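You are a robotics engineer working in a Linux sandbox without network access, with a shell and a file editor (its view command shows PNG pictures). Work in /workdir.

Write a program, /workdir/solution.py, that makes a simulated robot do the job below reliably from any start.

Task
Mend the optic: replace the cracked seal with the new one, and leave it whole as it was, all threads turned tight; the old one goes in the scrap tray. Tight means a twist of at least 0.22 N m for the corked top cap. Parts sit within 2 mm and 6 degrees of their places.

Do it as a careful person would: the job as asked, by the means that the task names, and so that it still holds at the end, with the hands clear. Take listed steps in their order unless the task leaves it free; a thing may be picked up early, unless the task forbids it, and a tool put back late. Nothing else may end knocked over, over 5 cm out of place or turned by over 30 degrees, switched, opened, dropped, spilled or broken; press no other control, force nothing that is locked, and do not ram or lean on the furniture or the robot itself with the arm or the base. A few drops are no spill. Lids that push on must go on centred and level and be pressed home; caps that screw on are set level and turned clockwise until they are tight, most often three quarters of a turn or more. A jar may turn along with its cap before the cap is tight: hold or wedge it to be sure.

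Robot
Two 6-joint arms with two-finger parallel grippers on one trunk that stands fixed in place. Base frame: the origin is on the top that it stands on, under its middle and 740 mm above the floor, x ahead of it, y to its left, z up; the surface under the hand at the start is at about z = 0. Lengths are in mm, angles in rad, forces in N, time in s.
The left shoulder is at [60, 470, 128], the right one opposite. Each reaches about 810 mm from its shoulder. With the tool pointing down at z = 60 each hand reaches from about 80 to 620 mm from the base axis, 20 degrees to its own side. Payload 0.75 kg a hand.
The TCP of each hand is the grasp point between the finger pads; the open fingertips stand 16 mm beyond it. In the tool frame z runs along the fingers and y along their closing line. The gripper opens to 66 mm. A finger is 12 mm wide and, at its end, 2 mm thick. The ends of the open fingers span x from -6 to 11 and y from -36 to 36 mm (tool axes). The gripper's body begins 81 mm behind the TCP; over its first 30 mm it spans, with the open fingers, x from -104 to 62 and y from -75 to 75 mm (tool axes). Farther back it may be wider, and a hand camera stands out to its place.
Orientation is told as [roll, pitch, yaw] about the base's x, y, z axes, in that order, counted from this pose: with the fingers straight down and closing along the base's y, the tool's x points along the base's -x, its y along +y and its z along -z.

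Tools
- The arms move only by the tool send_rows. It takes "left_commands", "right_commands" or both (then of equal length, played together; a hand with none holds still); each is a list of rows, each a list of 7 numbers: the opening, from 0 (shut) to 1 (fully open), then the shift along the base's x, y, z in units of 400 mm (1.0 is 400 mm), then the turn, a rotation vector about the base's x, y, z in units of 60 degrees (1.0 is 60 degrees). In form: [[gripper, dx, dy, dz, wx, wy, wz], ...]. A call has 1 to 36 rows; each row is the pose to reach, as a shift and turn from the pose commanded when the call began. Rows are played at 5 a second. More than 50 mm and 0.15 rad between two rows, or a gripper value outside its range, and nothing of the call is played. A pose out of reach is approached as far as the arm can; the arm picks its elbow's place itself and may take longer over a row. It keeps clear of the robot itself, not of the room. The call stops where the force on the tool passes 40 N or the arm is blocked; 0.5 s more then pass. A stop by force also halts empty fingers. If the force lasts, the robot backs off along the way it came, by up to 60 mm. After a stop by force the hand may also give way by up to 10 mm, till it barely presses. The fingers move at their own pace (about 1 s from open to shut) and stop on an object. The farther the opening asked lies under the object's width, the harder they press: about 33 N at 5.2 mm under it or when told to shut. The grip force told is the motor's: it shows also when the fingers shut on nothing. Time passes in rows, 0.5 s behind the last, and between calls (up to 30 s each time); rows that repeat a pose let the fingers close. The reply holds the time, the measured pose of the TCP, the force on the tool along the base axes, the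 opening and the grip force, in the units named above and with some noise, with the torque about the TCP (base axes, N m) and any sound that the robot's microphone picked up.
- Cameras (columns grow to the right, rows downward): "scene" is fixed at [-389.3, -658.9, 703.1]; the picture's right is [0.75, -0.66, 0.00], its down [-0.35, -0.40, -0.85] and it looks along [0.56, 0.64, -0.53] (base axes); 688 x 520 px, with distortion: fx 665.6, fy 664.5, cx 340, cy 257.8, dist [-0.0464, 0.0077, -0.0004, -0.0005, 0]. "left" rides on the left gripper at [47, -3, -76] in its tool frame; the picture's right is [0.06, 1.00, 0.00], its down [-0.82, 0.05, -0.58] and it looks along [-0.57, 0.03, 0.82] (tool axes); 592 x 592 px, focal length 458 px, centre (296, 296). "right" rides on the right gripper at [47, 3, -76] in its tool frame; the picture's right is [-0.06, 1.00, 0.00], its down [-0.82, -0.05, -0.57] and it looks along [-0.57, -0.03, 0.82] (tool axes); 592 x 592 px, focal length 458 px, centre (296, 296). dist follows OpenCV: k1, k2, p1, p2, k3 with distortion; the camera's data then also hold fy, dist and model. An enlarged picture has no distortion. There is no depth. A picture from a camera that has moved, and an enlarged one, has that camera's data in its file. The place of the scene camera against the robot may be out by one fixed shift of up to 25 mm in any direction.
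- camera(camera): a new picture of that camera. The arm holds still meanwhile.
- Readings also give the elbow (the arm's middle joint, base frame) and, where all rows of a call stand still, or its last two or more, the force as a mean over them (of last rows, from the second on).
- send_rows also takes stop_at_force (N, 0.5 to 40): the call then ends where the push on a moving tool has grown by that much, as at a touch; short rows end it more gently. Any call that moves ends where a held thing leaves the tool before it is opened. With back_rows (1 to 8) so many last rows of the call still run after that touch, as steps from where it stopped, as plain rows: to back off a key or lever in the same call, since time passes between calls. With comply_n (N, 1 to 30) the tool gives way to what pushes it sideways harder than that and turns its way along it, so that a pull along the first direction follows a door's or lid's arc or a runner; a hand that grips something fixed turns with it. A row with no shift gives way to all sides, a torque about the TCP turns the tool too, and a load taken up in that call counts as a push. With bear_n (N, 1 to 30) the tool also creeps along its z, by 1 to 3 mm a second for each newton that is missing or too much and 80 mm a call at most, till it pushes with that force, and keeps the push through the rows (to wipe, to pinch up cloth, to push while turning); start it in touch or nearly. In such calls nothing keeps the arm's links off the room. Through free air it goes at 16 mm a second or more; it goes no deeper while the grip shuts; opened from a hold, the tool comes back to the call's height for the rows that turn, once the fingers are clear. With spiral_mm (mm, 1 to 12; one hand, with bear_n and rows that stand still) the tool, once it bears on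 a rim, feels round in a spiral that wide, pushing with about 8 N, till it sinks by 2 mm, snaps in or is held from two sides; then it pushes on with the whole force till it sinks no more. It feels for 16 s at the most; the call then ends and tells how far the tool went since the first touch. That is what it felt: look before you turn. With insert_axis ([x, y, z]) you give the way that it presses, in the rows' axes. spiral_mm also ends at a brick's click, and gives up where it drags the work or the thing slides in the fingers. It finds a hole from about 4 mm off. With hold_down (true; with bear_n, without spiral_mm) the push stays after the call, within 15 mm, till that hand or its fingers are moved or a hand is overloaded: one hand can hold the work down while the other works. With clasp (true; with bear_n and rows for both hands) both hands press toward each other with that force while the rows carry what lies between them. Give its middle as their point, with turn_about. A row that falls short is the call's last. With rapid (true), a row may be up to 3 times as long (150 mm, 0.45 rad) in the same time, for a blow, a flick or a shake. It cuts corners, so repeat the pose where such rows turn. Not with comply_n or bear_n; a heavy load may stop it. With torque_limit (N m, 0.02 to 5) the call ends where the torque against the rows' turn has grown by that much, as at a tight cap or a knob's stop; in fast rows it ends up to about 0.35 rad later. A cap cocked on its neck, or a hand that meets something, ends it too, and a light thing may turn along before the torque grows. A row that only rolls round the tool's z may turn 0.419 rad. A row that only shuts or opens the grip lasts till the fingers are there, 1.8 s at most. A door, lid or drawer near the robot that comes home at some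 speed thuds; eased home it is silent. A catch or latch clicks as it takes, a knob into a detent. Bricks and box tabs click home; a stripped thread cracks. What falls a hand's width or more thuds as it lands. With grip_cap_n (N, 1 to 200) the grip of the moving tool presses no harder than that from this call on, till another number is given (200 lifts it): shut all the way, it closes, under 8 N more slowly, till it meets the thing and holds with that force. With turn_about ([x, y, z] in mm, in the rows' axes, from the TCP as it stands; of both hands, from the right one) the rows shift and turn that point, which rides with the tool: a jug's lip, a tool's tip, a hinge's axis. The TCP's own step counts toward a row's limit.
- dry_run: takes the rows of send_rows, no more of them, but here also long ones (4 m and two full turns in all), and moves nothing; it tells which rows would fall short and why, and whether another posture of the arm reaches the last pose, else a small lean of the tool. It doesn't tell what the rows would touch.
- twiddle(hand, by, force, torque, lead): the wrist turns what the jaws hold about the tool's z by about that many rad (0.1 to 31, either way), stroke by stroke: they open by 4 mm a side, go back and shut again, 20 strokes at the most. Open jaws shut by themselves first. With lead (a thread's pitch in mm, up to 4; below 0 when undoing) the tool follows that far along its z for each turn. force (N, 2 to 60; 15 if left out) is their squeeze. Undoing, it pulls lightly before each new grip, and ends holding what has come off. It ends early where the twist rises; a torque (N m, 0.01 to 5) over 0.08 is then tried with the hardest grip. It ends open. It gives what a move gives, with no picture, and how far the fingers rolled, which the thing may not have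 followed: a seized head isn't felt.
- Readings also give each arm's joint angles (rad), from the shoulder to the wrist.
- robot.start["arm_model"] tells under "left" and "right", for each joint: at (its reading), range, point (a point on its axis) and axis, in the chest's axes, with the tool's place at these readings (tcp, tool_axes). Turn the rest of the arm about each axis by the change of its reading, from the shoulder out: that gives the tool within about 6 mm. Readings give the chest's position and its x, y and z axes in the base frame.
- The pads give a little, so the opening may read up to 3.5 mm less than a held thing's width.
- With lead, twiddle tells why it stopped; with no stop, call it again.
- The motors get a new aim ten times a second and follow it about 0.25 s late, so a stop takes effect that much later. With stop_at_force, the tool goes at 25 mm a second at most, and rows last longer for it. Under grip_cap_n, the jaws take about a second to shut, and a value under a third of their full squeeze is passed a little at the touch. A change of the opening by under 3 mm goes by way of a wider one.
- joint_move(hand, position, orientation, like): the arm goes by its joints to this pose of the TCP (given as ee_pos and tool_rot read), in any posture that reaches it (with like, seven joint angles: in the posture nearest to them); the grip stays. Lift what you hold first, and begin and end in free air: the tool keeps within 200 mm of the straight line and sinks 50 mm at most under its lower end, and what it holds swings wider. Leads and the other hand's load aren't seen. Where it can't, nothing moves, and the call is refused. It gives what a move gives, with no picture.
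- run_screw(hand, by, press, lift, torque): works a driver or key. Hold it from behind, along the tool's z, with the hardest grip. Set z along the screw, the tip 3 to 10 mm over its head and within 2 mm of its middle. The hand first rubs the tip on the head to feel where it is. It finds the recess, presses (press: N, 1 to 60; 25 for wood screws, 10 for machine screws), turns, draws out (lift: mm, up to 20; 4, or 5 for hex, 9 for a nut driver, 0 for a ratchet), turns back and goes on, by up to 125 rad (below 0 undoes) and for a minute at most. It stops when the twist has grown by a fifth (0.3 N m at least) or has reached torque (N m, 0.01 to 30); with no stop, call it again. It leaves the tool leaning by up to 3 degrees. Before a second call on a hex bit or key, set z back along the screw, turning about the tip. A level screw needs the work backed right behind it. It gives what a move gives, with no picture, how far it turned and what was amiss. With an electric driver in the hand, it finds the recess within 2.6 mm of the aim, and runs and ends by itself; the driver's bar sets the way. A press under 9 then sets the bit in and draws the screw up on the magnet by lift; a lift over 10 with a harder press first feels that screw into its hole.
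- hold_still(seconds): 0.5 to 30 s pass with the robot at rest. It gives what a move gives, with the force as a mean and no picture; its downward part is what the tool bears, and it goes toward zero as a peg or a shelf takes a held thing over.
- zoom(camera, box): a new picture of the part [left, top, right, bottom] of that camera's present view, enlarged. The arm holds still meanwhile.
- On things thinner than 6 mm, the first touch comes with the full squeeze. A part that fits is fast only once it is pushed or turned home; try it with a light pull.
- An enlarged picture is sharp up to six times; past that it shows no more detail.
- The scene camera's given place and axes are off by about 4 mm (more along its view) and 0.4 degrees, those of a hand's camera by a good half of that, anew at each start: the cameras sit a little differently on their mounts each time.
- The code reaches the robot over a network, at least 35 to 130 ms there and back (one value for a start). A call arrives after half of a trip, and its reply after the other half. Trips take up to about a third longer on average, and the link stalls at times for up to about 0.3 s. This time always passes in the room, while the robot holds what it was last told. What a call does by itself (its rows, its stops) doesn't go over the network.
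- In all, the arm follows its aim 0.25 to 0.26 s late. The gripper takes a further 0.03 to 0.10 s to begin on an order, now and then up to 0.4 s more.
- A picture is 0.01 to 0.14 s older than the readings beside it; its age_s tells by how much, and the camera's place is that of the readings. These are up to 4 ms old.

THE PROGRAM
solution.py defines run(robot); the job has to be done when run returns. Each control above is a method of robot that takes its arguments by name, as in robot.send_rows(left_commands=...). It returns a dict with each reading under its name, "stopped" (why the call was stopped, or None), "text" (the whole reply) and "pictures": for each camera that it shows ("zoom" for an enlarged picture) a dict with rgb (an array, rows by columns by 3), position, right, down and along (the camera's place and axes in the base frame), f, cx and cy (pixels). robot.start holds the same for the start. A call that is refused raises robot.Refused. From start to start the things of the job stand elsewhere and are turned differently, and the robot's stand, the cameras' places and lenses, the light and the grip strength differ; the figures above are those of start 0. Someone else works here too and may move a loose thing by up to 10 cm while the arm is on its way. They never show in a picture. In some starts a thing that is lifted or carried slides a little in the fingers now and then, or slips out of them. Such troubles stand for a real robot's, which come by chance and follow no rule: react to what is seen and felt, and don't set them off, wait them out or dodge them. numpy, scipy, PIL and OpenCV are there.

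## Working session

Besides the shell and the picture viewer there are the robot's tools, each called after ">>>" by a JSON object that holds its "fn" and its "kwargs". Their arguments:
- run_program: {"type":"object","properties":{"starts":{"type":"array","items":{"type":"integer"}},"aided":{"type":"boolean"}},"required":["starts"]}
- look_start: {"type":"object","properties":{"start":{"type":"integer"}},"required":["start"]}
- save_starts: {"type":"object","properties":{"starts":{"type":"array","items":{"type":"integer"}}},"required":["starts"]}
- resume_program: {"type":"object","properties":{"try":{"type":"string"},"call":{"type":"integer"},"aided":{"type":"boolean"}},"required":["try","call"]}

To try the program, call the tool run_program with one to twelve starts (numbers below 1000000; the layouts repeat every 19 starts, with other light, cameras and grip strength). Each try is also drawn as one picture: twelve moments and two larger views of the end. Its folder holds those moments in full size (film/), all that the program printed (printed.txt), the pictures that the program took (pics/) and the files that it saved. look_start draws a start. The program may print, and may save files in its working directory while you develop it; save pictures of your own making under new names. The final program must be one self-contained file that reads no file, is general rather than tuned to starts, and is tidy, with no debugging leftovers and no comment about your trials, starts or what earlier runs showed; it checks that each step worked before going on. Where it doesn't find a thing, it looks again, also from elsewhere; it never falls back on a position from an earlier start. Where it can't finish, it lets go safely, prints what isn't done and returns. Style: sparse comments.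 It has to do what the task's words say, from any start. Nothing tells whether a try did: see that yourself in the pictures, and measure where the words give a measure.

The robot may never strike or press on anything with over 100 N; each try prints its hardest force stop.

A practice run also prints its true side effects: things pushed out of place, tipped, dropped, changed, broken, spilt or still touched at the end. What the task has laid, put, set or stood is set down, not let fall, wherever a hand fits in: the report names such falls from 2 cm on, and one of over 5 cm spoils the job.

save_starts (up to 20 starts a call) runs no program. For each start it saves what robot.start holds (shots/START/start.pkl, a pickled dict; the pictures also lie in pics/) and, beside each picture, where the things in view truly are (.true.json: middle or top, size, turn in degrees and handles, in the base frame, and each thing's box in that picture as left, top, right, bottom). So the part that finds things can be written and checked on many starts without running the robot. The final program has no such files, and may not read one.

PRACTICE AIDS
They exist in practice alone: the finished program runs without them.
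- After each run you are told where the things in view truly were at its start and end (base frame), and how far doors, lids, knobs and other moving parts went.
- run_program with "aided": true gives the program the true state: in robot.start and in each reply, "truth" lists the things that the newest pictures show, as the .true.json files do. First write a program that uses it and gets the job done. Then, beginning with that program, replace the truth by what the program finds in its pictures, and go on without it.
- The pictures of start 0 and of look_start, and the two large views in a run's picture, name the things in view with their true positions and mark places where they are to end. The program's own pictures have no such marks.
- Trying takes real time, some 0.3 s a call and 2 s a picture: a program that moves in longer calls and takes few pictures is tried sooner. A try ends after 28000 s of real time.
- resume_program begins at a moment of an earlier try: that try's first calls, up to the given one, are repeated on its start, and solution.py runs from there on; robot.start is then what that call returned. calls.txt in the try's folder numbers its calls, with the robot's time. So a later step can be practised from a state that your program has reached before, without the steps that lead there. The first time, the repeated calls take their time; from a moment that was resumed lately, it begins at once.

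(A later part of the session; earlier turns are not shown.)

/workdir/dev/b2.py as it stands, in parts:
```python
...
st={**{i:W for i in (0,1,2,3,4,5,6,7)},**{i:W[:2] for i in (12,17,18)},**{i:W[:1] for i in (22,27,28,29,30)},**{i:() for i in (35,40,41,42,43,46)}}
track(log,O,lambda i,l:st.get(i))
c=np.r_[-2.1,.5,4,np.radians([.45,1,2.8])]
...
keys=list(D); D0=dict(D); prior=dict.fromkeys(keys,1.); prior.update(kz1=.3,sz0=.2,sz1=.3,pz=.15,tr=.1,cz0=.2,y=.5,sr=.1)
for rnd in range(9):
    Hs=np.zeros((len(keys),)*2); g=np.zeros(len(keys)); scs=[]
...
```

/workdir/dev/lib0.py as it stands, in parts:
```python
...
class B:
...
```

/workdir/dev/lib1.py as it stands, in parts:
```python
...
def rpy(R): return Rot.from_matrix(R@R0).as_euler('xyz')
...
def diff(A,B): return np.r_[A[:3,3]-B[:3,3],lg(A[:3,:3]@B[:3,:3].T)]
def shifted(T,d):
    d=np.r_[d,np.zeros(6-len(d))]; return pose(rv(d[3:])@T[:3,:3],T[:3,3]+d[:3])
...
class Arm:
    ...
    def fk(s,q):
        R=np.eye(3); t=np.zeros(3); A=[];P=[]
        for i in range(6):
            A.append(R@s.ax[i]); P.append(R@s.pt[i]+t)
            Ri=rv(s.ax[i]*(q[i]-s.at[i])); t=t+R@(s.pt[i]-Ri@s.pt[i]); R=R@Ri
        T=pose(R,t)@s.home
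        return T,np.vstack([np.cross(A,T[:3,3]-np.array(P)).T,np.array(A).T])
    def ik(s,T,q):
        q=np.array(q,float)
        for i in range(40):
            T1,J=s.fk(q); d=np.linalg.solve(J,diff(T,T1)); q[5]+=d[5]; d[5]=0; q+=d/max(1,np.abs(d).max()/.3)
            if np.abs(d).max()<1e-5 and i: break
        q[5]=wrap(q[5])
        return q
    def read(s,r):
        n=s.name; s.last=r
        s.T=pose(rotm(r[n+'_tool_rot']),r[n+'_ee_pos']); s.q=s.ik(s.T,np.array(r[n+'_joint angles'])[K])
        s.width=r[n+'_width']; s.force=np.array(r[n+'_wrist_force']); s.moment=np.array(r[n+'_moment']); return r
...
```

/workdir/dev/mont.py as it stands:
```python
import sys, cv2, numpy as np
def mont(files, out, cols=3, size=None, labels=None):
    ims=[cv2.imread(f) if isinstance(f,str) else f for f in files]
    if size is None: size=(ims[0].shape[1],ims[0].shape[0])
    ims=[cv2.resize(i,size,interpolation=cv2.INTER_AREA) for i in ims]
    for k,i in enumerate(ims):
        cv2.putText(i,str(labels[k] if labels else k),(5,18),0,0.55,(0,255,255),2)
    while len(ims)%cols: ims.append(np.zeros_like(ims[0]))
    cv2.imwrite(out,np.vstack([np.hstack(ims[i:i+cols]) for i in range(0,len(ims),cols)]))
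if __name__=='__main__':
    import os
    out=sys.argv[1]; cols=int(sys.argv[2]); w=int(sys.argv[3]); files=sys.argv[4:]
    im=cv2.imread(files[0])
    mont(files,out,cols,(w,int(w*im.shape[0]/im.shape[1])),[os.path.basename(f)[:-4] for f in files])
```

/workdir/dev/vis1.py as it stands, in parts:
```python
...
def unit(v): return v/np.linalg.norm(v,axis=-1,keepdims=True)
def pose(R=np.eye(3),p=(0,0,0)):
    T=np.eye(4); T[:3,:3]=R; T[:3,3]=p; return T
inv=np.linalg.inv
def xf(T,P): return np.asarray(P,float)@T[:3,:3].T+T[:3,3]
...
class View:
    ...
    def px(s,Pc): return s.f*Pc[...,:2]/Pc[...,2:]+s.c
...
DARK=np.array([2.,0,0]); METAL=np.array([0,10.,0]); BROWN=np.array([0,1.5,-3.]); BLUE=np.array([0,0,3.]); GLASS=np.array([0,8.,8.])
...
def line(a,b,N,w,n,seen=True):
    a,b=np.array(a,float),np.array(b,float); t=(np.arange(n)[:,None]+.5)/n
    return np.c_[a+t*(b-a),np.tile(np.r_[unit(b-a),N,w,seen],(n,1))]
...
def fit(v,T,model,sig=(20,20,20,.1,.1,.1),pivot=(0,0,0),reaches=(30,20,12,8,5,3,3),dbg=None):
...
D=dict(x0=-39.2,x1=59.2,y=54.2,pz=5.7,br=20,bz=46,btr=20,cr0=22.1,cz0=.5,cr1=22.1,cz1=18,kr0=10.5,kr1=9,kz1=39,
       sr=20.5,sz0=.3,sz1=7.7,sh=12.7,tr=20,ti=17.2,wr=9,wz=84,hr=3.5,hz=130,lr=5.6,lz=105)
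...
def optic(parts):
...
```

View /workdir/dev/m.png

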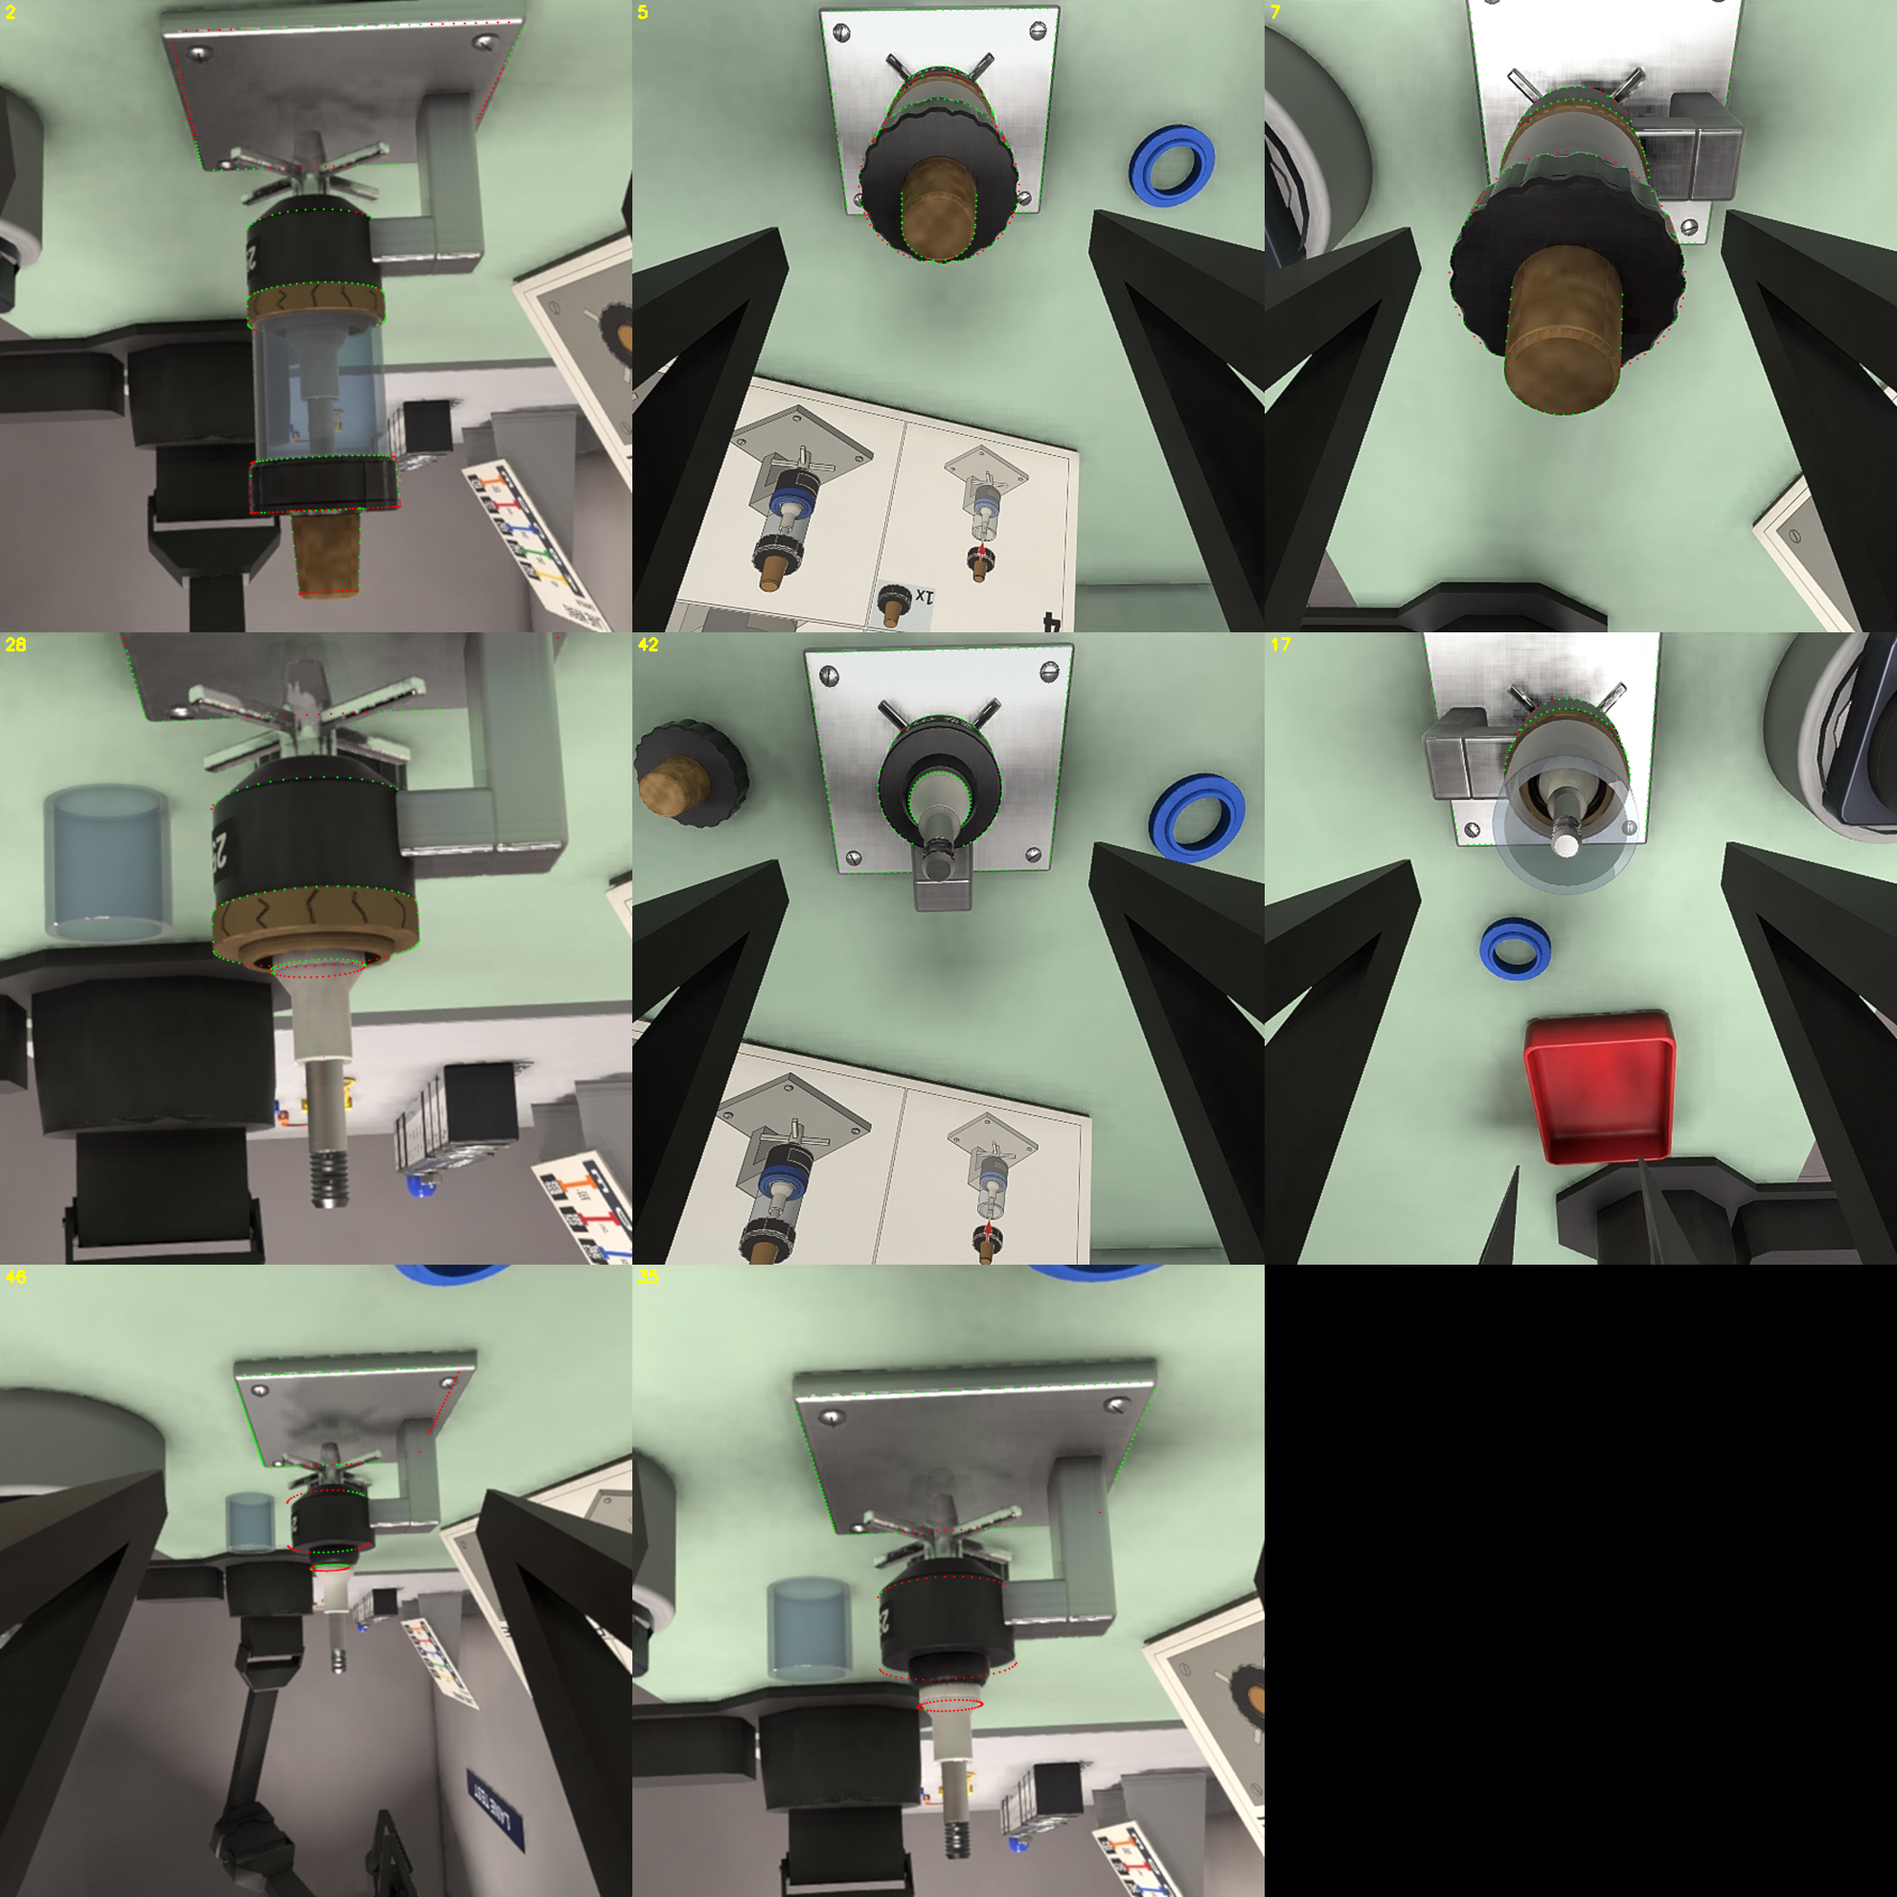

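```bash
cd /workdir; cp dev/D_new.pkl dev/D.pkl; sed -i "s/track(log,O,lambda i,l:st.get(i))/track(log,O,lambda i,l:st.get(i) if l['arm']=='right' else None)/; s/range(9):/range(3):/" dev/b2.py; python3 dev/b2.py 5 | tail -1; cp dev/D_new.pkl dev/D.pkl
cat > dev/f1.py <<'EOF'
import pickle,sys,glob; sys.path.insert(0,'dev')
exec(open('dev/vis1.py').read()); exec(open('dev/lib1.py').read())
from mont import mont
am,log=pickle.load(open('runs/015_start15/log.pkl','rb'))
l=log[5]; v=View(l['pic']); print(inv(l['T'])@v.T)
for i in (3,4,6,14,38,1): print((inv(log[i]['T'])@View(log[i]['pic']).T)[:3,3])
im=(255*(v.rgb/255.)**.6).astype(np.uint8)[...,::-1]
a=cv2.resize(im[170:370,0:200].copy(),None,fx=4,fy=4,interpolation=cv2.INTER_CUBIC); b=cv2.resize(im[170:370,392:592].copy(),None,fx=4,fy=4,interpolation=cv2.INTER_CUBIC)
cv2.imwrite('dev/m.png',np.hstack([a,b]))
for P in ((6,-35,16),(-6,-33,16),(6,-33,16),(6,35,16),(-6,33,16),(6,33,16)): print(P,v.px(xf(inv(v.T)@l['T'],P)))
EOF
python3 dev/f1.py
```

```text
2 0.8895039367261552 {'x0': -38.83, 'x1': 59.19, 'y': 54.14, 'pz': 5.88, 'br': 20.99, 'bz': 47.41, 'btr': 21.13, 'cr0': 22.0, 'cz0': 0.53, 'cr1': 22.56, 'cz1': 14.72, 'kr0': 10.64, 'kr1': 8.83, 'kz1': 39.24, 'sr': 21.59, 'sz0': -0.18, 'sz1': 7.3, 'sh': 13.71, 'tr': 20.1, 'ti': 16.83, 'wr': 9.93, 'wz': 81.61, 'hr': 3.5, 'hz': 130.0, 'lr': 5.6, 'lz': 105.0}
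[[ -0.06  -0.82  -0.57  46.94]
 [  1.    -0.05  -0.03   2.69]
 [  0.    -0.58   0.82 -74.99]
 [  0.     0.     0.     1.  ]]
[ 46.88   2.17 -75.15]
[ 47.25   2.56 -74.78]
[ 46.85   2.84 -74.7 ]
[ 47.26   2.61 -74.7 ]
[ 47.44   2.73 -74.69]
[ 46.36  -3.31 -74.44]
(6, -35, 16) [132.95 216.47]
(-6, -33, 16) [155.11 263.48]
(6, -33, 16) [142.06 215.97]
(6, 35, 16) [459.72 198.47]
(-6, 33, 16) [443.03 248.67]
(6, 33, 16) [450.16 198.99]
```

View /workdir/dev/m.png

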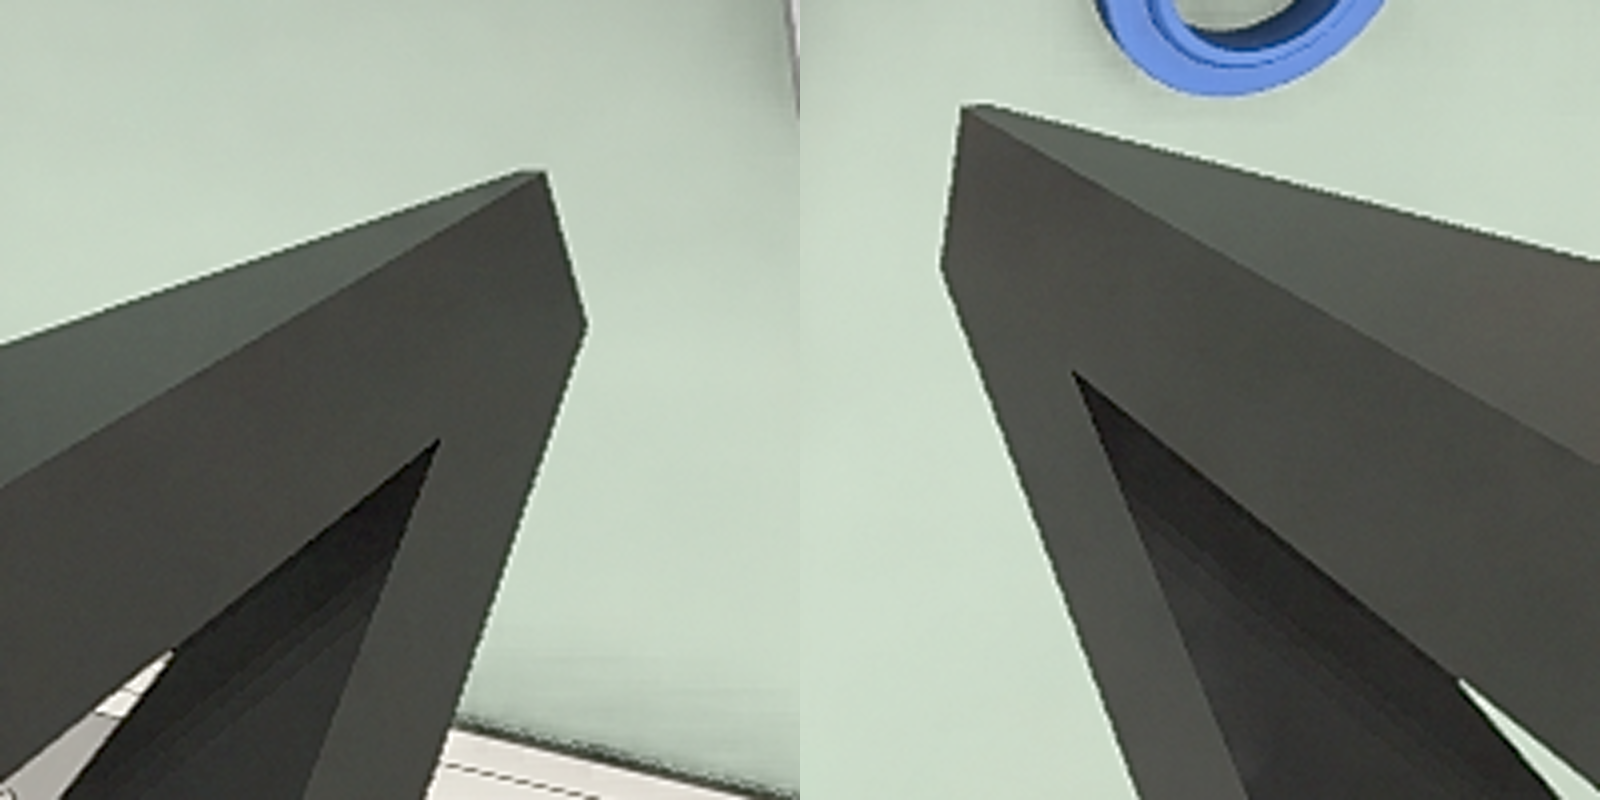

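```bash
cd /workdir; cat >> dev/vis1.py <<'EOF'
D.update(fy=33,fa=5,fb=-5,fz=16,lx=-12,ly=0,oy=1.5,ox=12,oy2=11)
def fingers(C):
    E=[]
    for s in (-1,1):
        y=D['fy']*s; z=D['fz']
        E+=[line([D['fa']-1,y,z],[D['fb']+1,y,z],[0,-s,0],DARK,14),line([D['fb'],y,z],[D['lx'],y+s*D['ly'],z-30],[-1,-s,0],DARK,21)[1:],
            line([D['fa'],y+s*D['oy'],z],[D['ox'],y+s*D['oy2'],z-20],[1,0,1],DARK,21)[1:]]
    return np.vstack(E)
EOF
cat > dev/f2.py <<'EOF'
import pickle,sys,glob; sys.path.insert(0,'dev')
exec(open('dev/vis1.py').read()); exec(open('dev/lib1.py').read())
from mont import mont
D.update(pickle.load(open('dev/D.pkl','rb')))
items=[]
for s in range(19):
    st=pickle.load(open('shots/%d/start.pkl'%s,'rb'))
    for n in ('left','right'):
        m=st['arm_model'][n]; T=pose(Rot.from_matrix(np.array(m['tool_axes']).T).as_matrix(),np.array(m['tcp'])+[0,0,128]); v=View(st['pictures'][n])
        items.append([v,inv(v.T)@T,'%d%s'%(s,n[0])])
print(st['pictures']['left']['position'],st['pictures']['left']['right'])
# first guess of the edges from the picture
from scipy.optimize import least_squares
v,T0,_=items[31]
am,log=pickle.load(open('runs/015_start15/log.pkl','rb'))
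Tc=T0@pose(np.eye(3),[0,0,0])
def f(x):
    T=T0@pose(np.eye(3),x[:3]); D.update(fa=x[3],fb=x[4],lx=x[5],ox=x[6],oy2=x[7]); out=[]
    P=lambda p:v.px(xf(T,p))
    def dist(a,b,u):
        a,b=P(a),P(b); t=unit(b-a); return t[0]*(u[1]-a[1])-t[1]*(u[0]-a[0])
    for s,a,b,l,o in ((-1,(136,212.5),(146.5,251),(106,369.5),(0,256)),(1,(432,196),(427,236),(477,369.5),(591.5,235))):
        out+=[*(P([x[3],33*s,16])-a),*(P([x[4],33*s,16])-b),dist([x[4],33*s,16],[x[5],33*s,-14],l),dist([x[3],34.5*s,16],[x[6],(33+x[7])*s,-4],o)]
    return np.r_[out,x[3]+x[4],(x[7]-11)*.1]
r=least_squares(f,[0,0,0,5,-5,-12,12,11]); print(r.x,r.fun)
keys=['fy','fa','fb','fz','lx','ly','oy','ox','oy2']; D0=dict(D); prior=dict(fy=1,fa=3,fb=3,fz=.01,lx=5,ly=.01,oy=1,ox=5,oy2=2)
sig=np.array([2.3,2.3,2.3,.004,.004,.004])
for rnd in range(5):
    Hs=np.zeros((len(keys),)*2); g=np.zeros(len(keys)); X=[]; scs=[]; dbg=[]
    for v,T0,tag in items:
        T,sc,A,(tgt,n,w,ok)=fit(v,T0,fingers,pivot=inv(T0)[:3,3],sig=sig*2,reaches=(30,20,12,8,5,3,3),dbg=dbg)
        x=diff(inv(T),inv(T0)); scs.append(sc); X.append(x)
        if sc<.6: continue
        res=lambda T,E: np.sum((tgt-v.px(xf(T,E[:,:3])))*n,1)
        E=fingers(0); e=res(T,E); Jp=np.array([(res(inv(shifted(inv(T),d)),E)-e)/1e-4 for d in np.eye(6)*1e-4]).T; Jd=[]
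        for k in keys:
            D[k]+=1e-3; Jd.append((res(T,fingers(0))-e)/1e-3); D[k]-=1e-3
        Jd=np.array(Jd).T; W=np.diag(1/sig**2)
        Ap=Jp.T@(Jp*w[:,None])+W; B=Jp.T@(Jd*w[:,None]); gp=Jp.T@(w*e)+W@x
        Hs+=Jd.T@(Jd*w[:,None])-B.T@np.linalg.solve(Ap,B); g+=Jd.T@(w*e)-B.T@np.linalg.solve(Ap,gp)
    pw=np.array([1/prior[k]**2 for k in keys]); dd=np.array([D[k]-D0[k] for k in keys])
    for k,s_ in zip(keys,-np.linalg.solve(Hs+np.diag(pw),g+pw*dd)): D[k]+=s_
    X=np.array(X); X[:,3:]*=57.3; good=np.array(scs)>.6
    print(np.mean(scs),good.sum(),{k:round(float(D[k]),2) for k in keys},X[good].mean(0),X[good].std(0))
print(np.array(scs)); print('15r',X[31],'15l',X[30],'18',X[36],X[37])
for i in (3,4,6,14,38):
    v=View(log[i]['pic']); T0=items[31][1]; T,sc,_,_=fit(v,T0,fingers,pivot=inv(T0)[:3,3],sig=sig*2); print(sc,diff(inv(T),inv(T0))*[1,1,1,57,57,57])
pickle.dump(D,open('dev/D_new.pkl','wb'))
mont([d[300:900] for d in dbg[:6]],'dev/m.png',2,(900,456))
EOF
python3 dev/f2.py
```

```text
[289.6 364.3 387.5] [-0.06  1.    0.  ]
[ 0.2  -2.95  4.38  4.95 -4.95 -9.66  9.89  7.3 ] [ 0.49 -0.21  0.75 -0.27 -1.1   0.08  0.69  0.14  0.85  0.24 -1.23  0.06  0.   -0.37]
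0.9692982456140351 37 {'fy': 32.85, 'fa': 9.38, 'fb': -0.9, 'fz': 16.0, 'lx': -5.88, 'ly': 0.0, 'oy': 0.36, 'ox': 13.93, 'oy2': 7.12} [-3.7   0.4  -0.34  0.01 -0.22 -0.05] [2.37 1.25 2.52 0.18 0.11 0.16]
0.9848927875243664 38 {'fy': 32.87, 'fa': 9.47, 'fb': -0.89, 'fz': 16.0, 'lx': -5.95, 'ly': 0.0, 'oy': 0.03, 'ox': 14.03, 'oy2': 6.74} [-0.16  0.31  0.1   0.04 -0.03 -0.07] [2.25 1.2  2.71 0.22 0.11 0.24]
0.9846491228070174 38 {'fy': 32.88, 'fa': 9.47, 'fb': -0.89, 'fz': 16.0, 'lx': -5.96, 'ly': 0.0, 'oy': -0.0, 'ox': 14.06, 'oy2': 6.64} [-0.18  0.31  0.03  0.04 -0.   -0.07] [2.25 1.2  2.71 0.22 0.11 0.24]
0.9841617933723196 38 {'fy': 32.88, 'fa': 9.47, 'fb': -0.89, 'fz': 16.0, 'lx': -5.96, 'ly': 0.0, 'oy': -0.01, 'ox': 14.06, 'oy2': 6.63} [-0.18  0.31  0.04  0.04 -0.01 -0.07] [2.25 1.2  2.71 0.22 0.11 0.24]
0.9839181286549706 38 {'fy': 32.88, 'fa': 9.47, 'fb': -0.89, 'fz': 16.0, 'lx': -5.97, 'ly': 0.0, 'oy': -0.02, 'ox': 14.06, 'oy2': 6.63} [-0.18  0.31  0.04  0.04 -0.01 -0.07] [2.25 1.2  2.71 0.22 0.11 0.24]
[1.   0.99 1.   0.87 1.   1.   1.   1.   1.   0.98 1.   0.98 1.   1.   1.   1.   1.   1.   1.   1.   1.   0.96 0.99 0.94 1.   0.98 1.   1.   1.   0.95 1.   0.83 0.95
 1.   1.   0.96 1.   0.99]
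15r [ 0.67 -0.52  4.7   0.47  0.07 -1.23] 15l [ 1.18  0.32 -1.09  0.26  0.19 -0.02] 18 [-1.25 -2.24 -1.59  0.22 -0.07  0.01] [ 1.8   0.74 -0.23 -0.32  0.09 -0.01]
1.0 [ 3.48  2.49 -4.29 -0.29  0.13 -0.11]
0.8333333333333334 [ 0.67 -0.47  4.76  0.48  0.07 -1.21]
1.0 [ 3.48  2.5  -4.29 -0.29  0.13 -0.11]
1.0 [ 3.5   2.56 -4.42 -0.25  0.13 -0.1 ]
1.0 [ 3.49  2.52 -4.31 -0.28  0.13 -0.11]
```

View /workdir/dev/m.png

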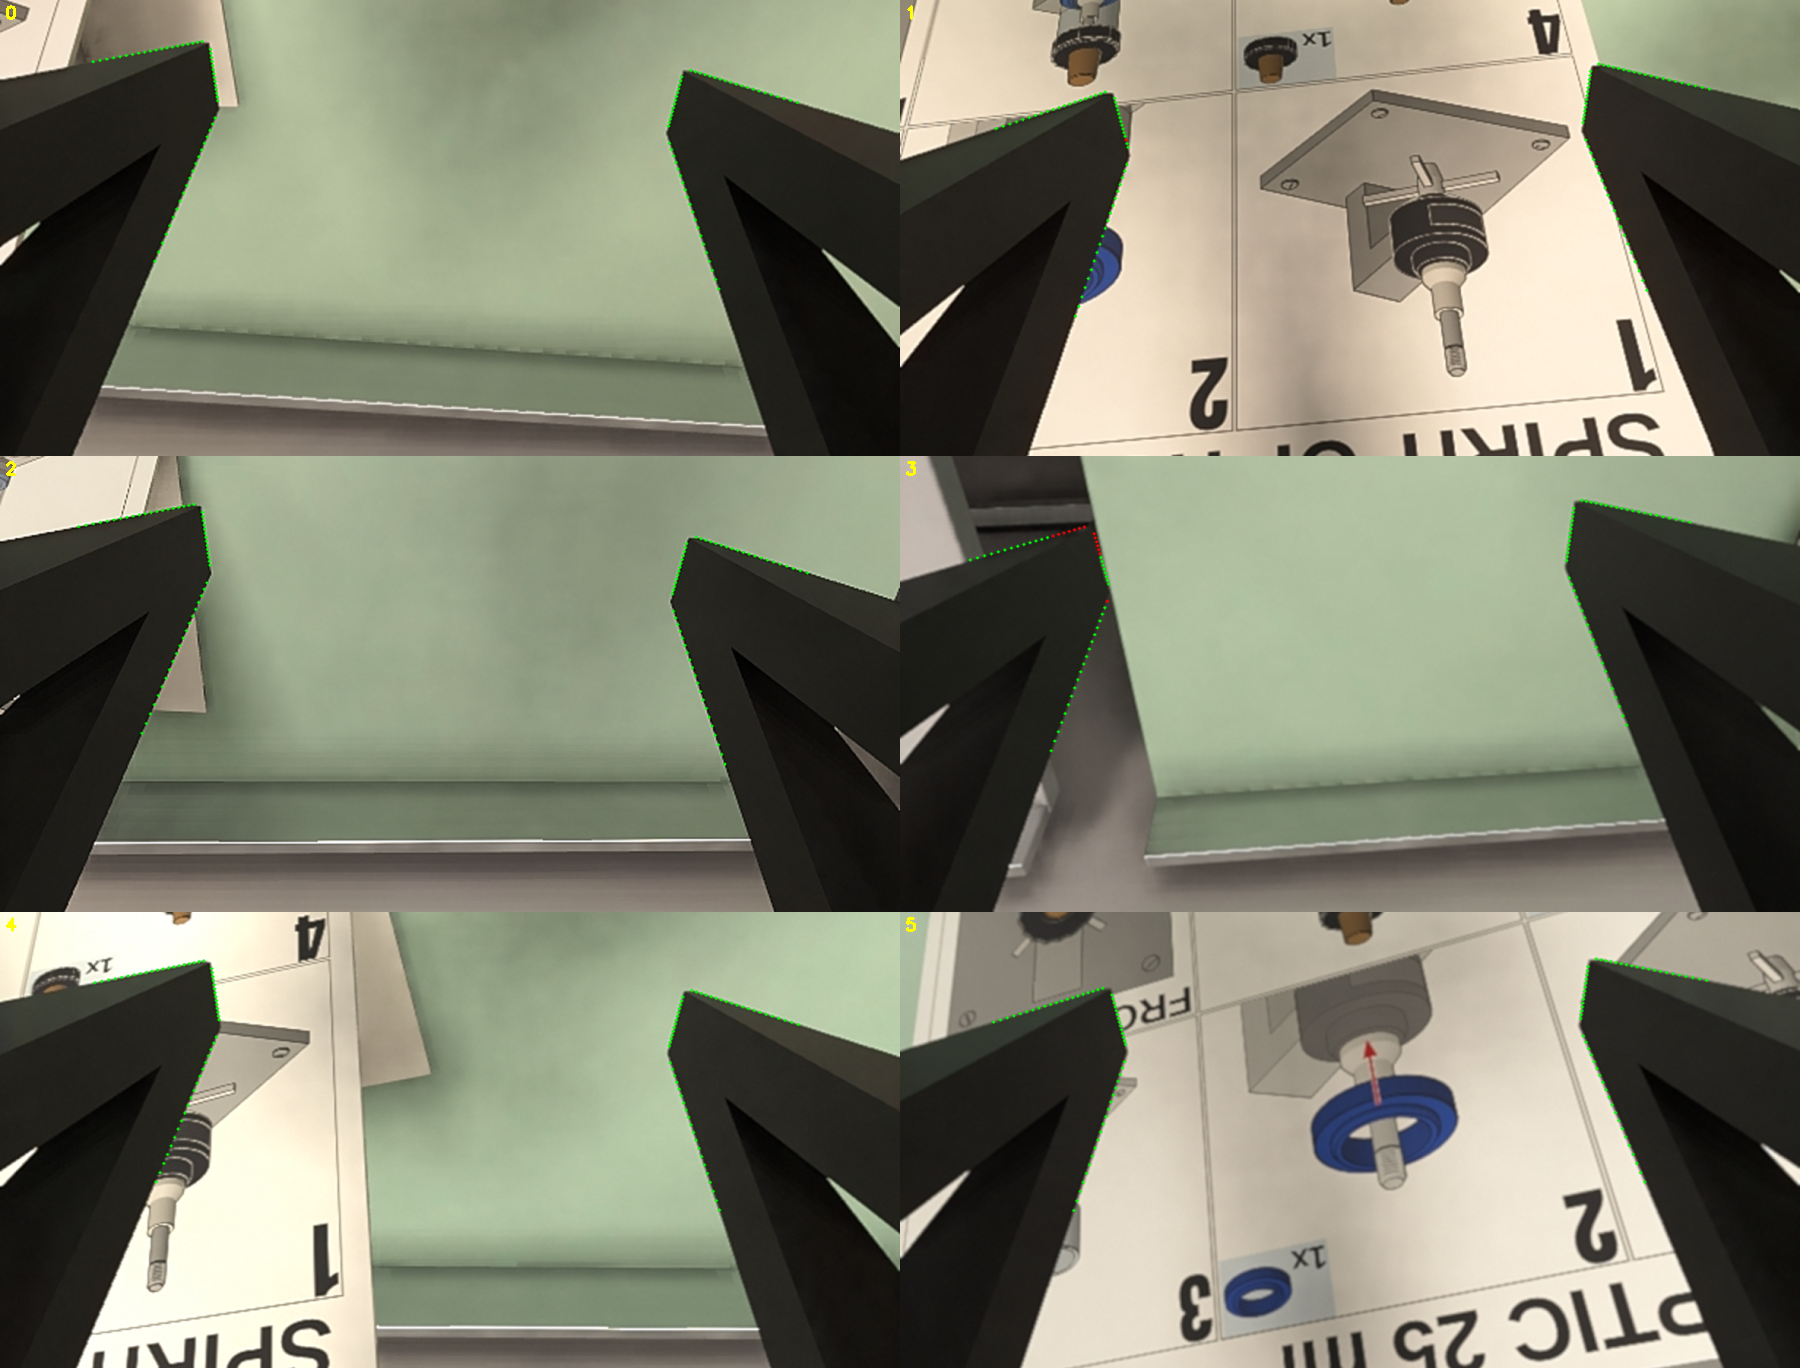

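```bash
cd /workdir; cp dev/D_new.pkl dev/D.pkl; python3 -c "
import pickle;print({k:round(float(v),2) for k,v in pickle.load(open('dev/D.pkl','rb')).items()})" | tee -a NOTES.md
cat > dev/k1.py <<'EOF'
import pickle,sys,glob,os; sys.path.insert(0,'dev')
exec(open('dev/vis1.py').read()); exec(open('dev/lib1.py').read())
from scipy.optimize import least_squares
D.update(pickle.load(open('dev/D.pkl','rb')))
W=('old','tube','cap'); O=pose(np.eye(3),[140,10,0])
class RB: pass
def arm(s,n):
    r=RB(); r.start=pickle.load(open('shots/%d/start.pkl'%s,'rb')); a=Arm(r,n); v=View(r.start['pictures'][n]); a.nom=inv(a.home)@v.T
    sig=np.array([2.3,2.3,2.3,.004,.004,.004])*2
    R=[fit(v,pose(np.eye(3),[0,0,k])@inv(a.nom),fingers,pivot=a.nom[:3,3],sig=sig) for k in (-5,0,5)]
    T=max(R,key=lambda r:r[1])[0]; a.mount=inv(fit(v,inv(a.nom),fingers,pivot=a.nom[:3,3],sig=sig)[0]); a.mount=inv(T); return a
if not os.path.exists('/tmp/k1.pkl'):
  data={}
  for s,runs in ((15,('007','015')),(18,('007',))):
    for n in ('left','right'):
      a=arm(s,n); M=[]
      for run in runs:
        am,log=pickle.load(open('runs/%s_start%d/log.pkl'%(run,s),'rb'))
        st={**{i:W for i in (0,3,4,5,6,7,8)},**{i:W[:2] for i in (17,19)},**{i:W[:1] for i in (27,29,30,21)},**{i:() for i in (40,42,43,34)},**{i:W[:2] for i in (14,15,16)},**{i:W[:1] for i in (25,26)},39:()}
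        for i,l in enumerate(log):
            if l['arm']!=n or l['pic']['f']>600: continue
            parts=W if run=='007' else st.get(i)
            if parts is None or (run=='015' and n=='left'): continue
            v=View(l['pic']); q=a.ik(v.T@inv(a.nom),l['q'])
            C=a.fk(q)[0]@a.mount if not M else a.fk(q+dq)[0]@a.mount
            T,sc,A,_=fit(v,inv(C)@O,optic(parts),pivot=(0,0,100),reaches=(40,30,20,12,8,5,3,3))
            if sc>.7:
                if not M: dq=a.ik(O@inv(T)@inv(a.mount),q)-q
                M.append((q,T,A,sc,run+'_%d'%i))
      data[s,n]=M
  pickle.dump(data,open('/tmp/k1.pkl','wb'))
data=pickle.load(open('/tmp/k1.pkl','rb'))
for (s,n),M in data.items():
    a=arm(s,n)
    def err(x,m,flex):
        q,T=m[:2]; T0,J=a.fk(q); g=J[2]/500
        q1=q+x[:6]+flex*x[12:18]*g
        H=a.fk(q1)[0]@shifted(a.mount,x[6:12]); return diff(O@inv(T)@inv(a.mount),H@inv(a.mount))
    for flex in (0,1):
        f=lambda x:np.r_[np.concatenate([err(x,m,flex)/[.5,.5,.5,.003,.003,.003] for m in M]),x[:6]/.05,x[6:9]/.3,x[9:12]/.003,x[12:]/.03]
        r=least_squares(f,np.zeros(18),x_scale=np.r_[[.01]*6,[1]*3,[.01]*9]); E=np.array([err(r.x,m,flex) for m in M])*[1,1,1,57,57,57]
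        print(s,n,flex,len(M),'dq',r.x[:6]*57,'mount',r.x[6:12]*[1,1,1,57,57,57],'flex',r.x[12:]*57,'rms',E.std(0))
    if n=='right' and s==15 or n=='left' and s==18:
        for m,e in zip(M,E): print('  ',m[4],'%.2f'%m[3],a.fk(m[0])[0][:3,3].round(),np.degrees(rpy(a.fk(m[0])[0][:3,:3])).round(),e)
EOF
python3 dev/k1.py
```

```text
{'x0': -38.83, 'x1': 59.19, 'y': 54.14, 'pz': 5.88, 'br': 20.99, 'bz': 47.41, 'btr': 21.13, 'cr0': 22.0, 'cz0': 0.53, 'cr1': 22.56, 'cz1': 14.72, 'kr0': 10.64, 'kr1': 8.83, 'kz1': 39.24, 'sr': 21.59, 'sz0': -0.18, 'sz1': 7.3, 'sh': 13.71, 'tr': 20.1, 'ti': 16.83, 'wr': 9.93, 'wz': 81.61, 'hr': 3.5, 'hz': 130.0, 'lr': 5.6, 'lz': 105.0, 'fy': 32.88, 'fa': 9.47, 'fb': -0.89, 'fz': 16.0, 'lx': -5.97, 'ly': 0.0, 'oy': -0.02, 'ox': 14.06, 'oy2': 6.63}
15 left 0 12 dq [ 2.19  1.   -1.01 -4.16 -1.15 -0.04] mount [ 0.05 -1.68 -0.03  0.1   0.26  0.47] flex [0. 0. 0. 0. 0. 0.] rms [0.99 1.4  1.19 0.75 0.17 0.17]
15 left 1 12 dq [ 2.18  1.17 -0.52 -4.14 -1.1  -0.06] mount [ 0.11 -1.67  0.    0.09  0.23  0.46] flex [-0.    0.16  0.96 -0.13 -0.04  0.  ] rms [0.99 1.44 1.22 0.73 0.18 0.17]
15 right 0 34 dq [-0.12 -0.09 -0.35  1.01  0.27 -2.56] mount [ 0.31  0.17  0.57  0.2  -0.04 -0.05] flex [0. 0. 0. 0. 0. 0.] rms [0.59 1.12 1.43 0.42 0.18 0.13]
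15 right 1 34 dq [-0.12 -0.33  0.57  1.01  0.33 -2.56] mount [ 0.24  0.15  0.89  0.2  -0.03 -0.05] flex [ 0.   -0.27  1.68 -0.12  1.46  0.  ] rms [0.57 1.17 1.33 0.42 0.18 0.13]
   007_12 0.94 [110.   1. 219.] [ 0. -0. -0.] [-0.48  0.13  0.53  0.04 -0.07 -0.04]
   007_13 0.93 [140. -21. 214.] [-1. -0. 80.] [ 0.18 -0.02  0.36  0.15 -0.1   0.02]
   007_14 0.91 [160. -30. 217.] [-0. -0. 86.] [ 0.53 -0.26  0.35  0.12 -0.11 -0.01]
   007_15 0.86 [139. -91. 199.] [ 0.  0. 86.] [ 0.21 -1.38 -0.57  0.34 -0.09  0.08]
   007_16 0.97 [ 140. -160.  131.] [-0. -0. 86.] [-0.23  1.39  0.34 -0.8   0.18  0.09]
   007_17 0.89 [ 140. -140.   79.] [ 0.  0. 86.] [-0.77  0.49 -0.31 -0.37  0.18 -0.12]
   007_18 0.93 [ 100. -159.   81.] [-0.  0. 69.] [-0.69  0.82  0.37 -0.45  0.34 -0.11]
   007_19 0.89 [ 180. -161.  100.] [-0.  0. 86.] [-2.16 -1.26  0.11 -0.11 -0.53 -0.6 ]
   007_20 0.84 [ 139. -161.  231.] [ 0.  0. 86.] [ 0.42 -2.64 -0.66  0.48 -0.05  0.22]
   007_21 0.95 [109. -52. 280.] [-1.  1. 46.] [-0.91 -0.41  1.38  0.25 -0.19 -0.03]
   007_22 0.92 [112.   0. 214.] [ -0.  -0. -23.] [-0.34  0.02  0.35  0.02 -0.01 -0.03]
   007_23 0.92 [112. -20. 215.] [0. 0. 0.] [-0.41 -0.24  0.27  0.01 -0.1  -0.04]
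   015_0 0.94 [110.  11. 219.] [-0.  0.  0.] [-0.29  0.49  0.66  0.07 -0.07 -0.05]
   015_3 0.81 [142.   8. 186.] [-0. -0. -0.] [ 0.13  0.06 -0.28  0.05 -0.07 -0.03]
   015_4 0.79 [142.   9. 186.] [ 0.  0. 90.] [ 0.11  0.03 -0.36  0.24 -0.1  -0.03]
   015_5 0.77 [143.  10. 188.] [-0. -0.  0.] [ 0.23 -0.29 -0.05  0.06 -0.1  -0.04]
   015_6 0.75 [143.   9. 186.] [ -0.  -0. -90.] [-0.13 -0.36 -0.27  0.02  0.05  0.09]
   015_7 0.80 [143.   9. 135.] [  0.  -0. -90.] [-0.09 -0.59 -0.85  0.18  0.04  0.04]
   015_8 0.77 [143.  10. 135.] [  0.   0. -90.] [ 0.17 -0.42 -0.57  0.03  0.06 -0.02]
   015_14 0.94 [ 150. -104.   20.] [-0. -2. 90.] [ 0.42  2.01 -2.98  0.29  0.08  0.07]
   015_15 0.90 [ 150. -110.   69.] [-0.  0. 90.] [-0.66  0.75 -1.43 -0.18  0.1  -0.07]
   015_16 0.93 [ 149. -109.  201.] [-0. -0. 90.] [-0.45 -3.8  -1.48  0.97 -0.27 -0.01]
   015_17 0.92 [141.   9. 168.] [-0. -0. 90.] [-0.09 -0.39 -0.21  0.27 -0.22  0.01]
   015_19 0.91 [141.   8. 103.] [ 0.  0. 90.] [ 0.1  -0.52 -0.52  0.31 -0.18  0.01]
   015_21 0.92 [141.  11. 177.] [-0. -0. 90.] [ 0.87 -0.15 -0.18  0.19 -0.02  0.06]
   015_25 0.79 [  80. -140.   78.] [-0. -0. 90.] [-0.57  0.84  0.36 -0.38  0.47 -0.02]
   015_26 0.87 [  80. -140.  202.] [-0. -0. 90.] [ 0.35 -0.04 -1.26  0.13  0.32  0.06]
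   015_27 0.93 [141.   9. 166.] [-0. -0. 90.] [ 0.58  0.08 -0.19  0.21 -0.02  0.09]
   015_29 0.82 [142.   9. 126.] [ 0. -0. 90.] [ 0.83 -0.32 -0.56  0.27 -0.    0.1 ]
   015_30 0.85 [143.   9.  83.] [-0.  0. 90.] [ 0.2  -0.37 -0.56  0.41  0.01  0.  ]
   015_39 0.97 [ 151. -191.  201.] [-0. -0. 90.] [ 0.14  3.3   6.23 -1.64 -0.09  0.21]
   015_40 0.94 [141.   9. 166.] [ 0.  0. 90.] [ 0.17  0.69  0.03 -0.08 -0.12  0.03]
   015_42 0.99 [142.  10. 157.] [-0. -0. -0.] [ 0.52 -0.39 -0.36  0.04  0.05 -0.03]
   015_43 0.95 [142.   9. 157.] [ -0.  -0. -90.] [-0.11 -0.84 -0.11  0.34  0.01  0.07]
18 left 0 12 dq [ 2.31  1.08 -1.3  -5.17 -0.69  1.29] mount [-0.41 -0.18  0.09 -0.21  0.28  0.05] flex [0. 0. 0. 0. 0. 0.] rms [0.9  1.17 1.05 0.44 0.26 0.17]
18 left 1 12 dq [ 2.27  1.88 -0.97 -5.1  -0.6   1.25] mount [-0.13 -0.2  -0.   -0.27  0.17  0.05] flex [ 0.    0.87  0.8  -0.02  0.08  0.  ] rms [0.9  1.27 0.74 0.41 0.27 0.16]
   007_0 0.91 [110.  20. 213.] [0. 0. 0.] [-0.05 -0.35  0.1   0.11 -0.03 -0.01]
   007_1 0.88 [139.  41. 216.] [  0.  -0. -80.] [ 1.15 -1.54 -0.05  0.06  0.02  0.05]
   007_2 0.89 [157.  52. 215.] [ -0.   0. -86.] [ 1.24 -0.94  0.35 -0.03 -0.    0.07]
   007_3 0.96 [138. 111. 200.] [ -0.   0. -86.] [ 0.34  0.88 -0.54 -0.3  -0.01 -0.12]
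   007_4 0.95 [138. 183. 130.] [ -0.  -0. -86.] [ 0.06 -2.04  0.03  0.68  0.23 -0.15]
   007_5 0.90 [137. 161.  81.] [ -0.   0. -86.] [ 0.35 -0.68  0.24  0.52  0.2  -0.03]
   007_6 0.92 [ 99. 181.  80.] [  0.  -0. -69.] [ 0.34  0.24 -0.08  0.2   0.36  0.08]
   007_7 0.88 [178. 181. 100.] [  0.   0. -86.] [-2.29  0.22  0.95  0.31 -0.8   0.47]
   007_8 0.95 [139. 182. 230.] [ -0.   0. -86.] [-0.98  3.24 -1.95 -1.   -0.05 -0.15]
   007_9 0.95 [109.  71. 280.] [ -0.  -0. -46.] [-0.16 -0.3   1.16 -0.13 -0.15 -0.06]
   007_10 0.89 [112.  19. 218.] [-0. -0. 23.] [-0.4  -0.28 -0.04  0.13  0.   -0.09]
   007_11 0.89 [107.  43. 215.] [ 0. -0. -0.] [-0.16  0.11 -0.16  0.04 -0.06 -0.03]
18 right 0 12 dq [ 0.53 -0.69 -0.02  1.67 -1.49 -2.25] mount [ 0.16  1.12  0.56 -0.07 -0.01 -0.32] flex [0. 0. 0. 0. 0. 0.] rms [1.23 1.36 0.66 0.61 0.2  0.14]
18 right 1 12 dq [ 0.54 -0.76 -0.21  1.66 -1.51 -2.25] mount [ 0.13  1.13  0.55 -0.08  0.   -0.32] flex [-0.   -0.06 -0.37 -0.04  0.04  0.  ] rms [1.23 1.33 0.64 0.62 0.2  0.14]
```

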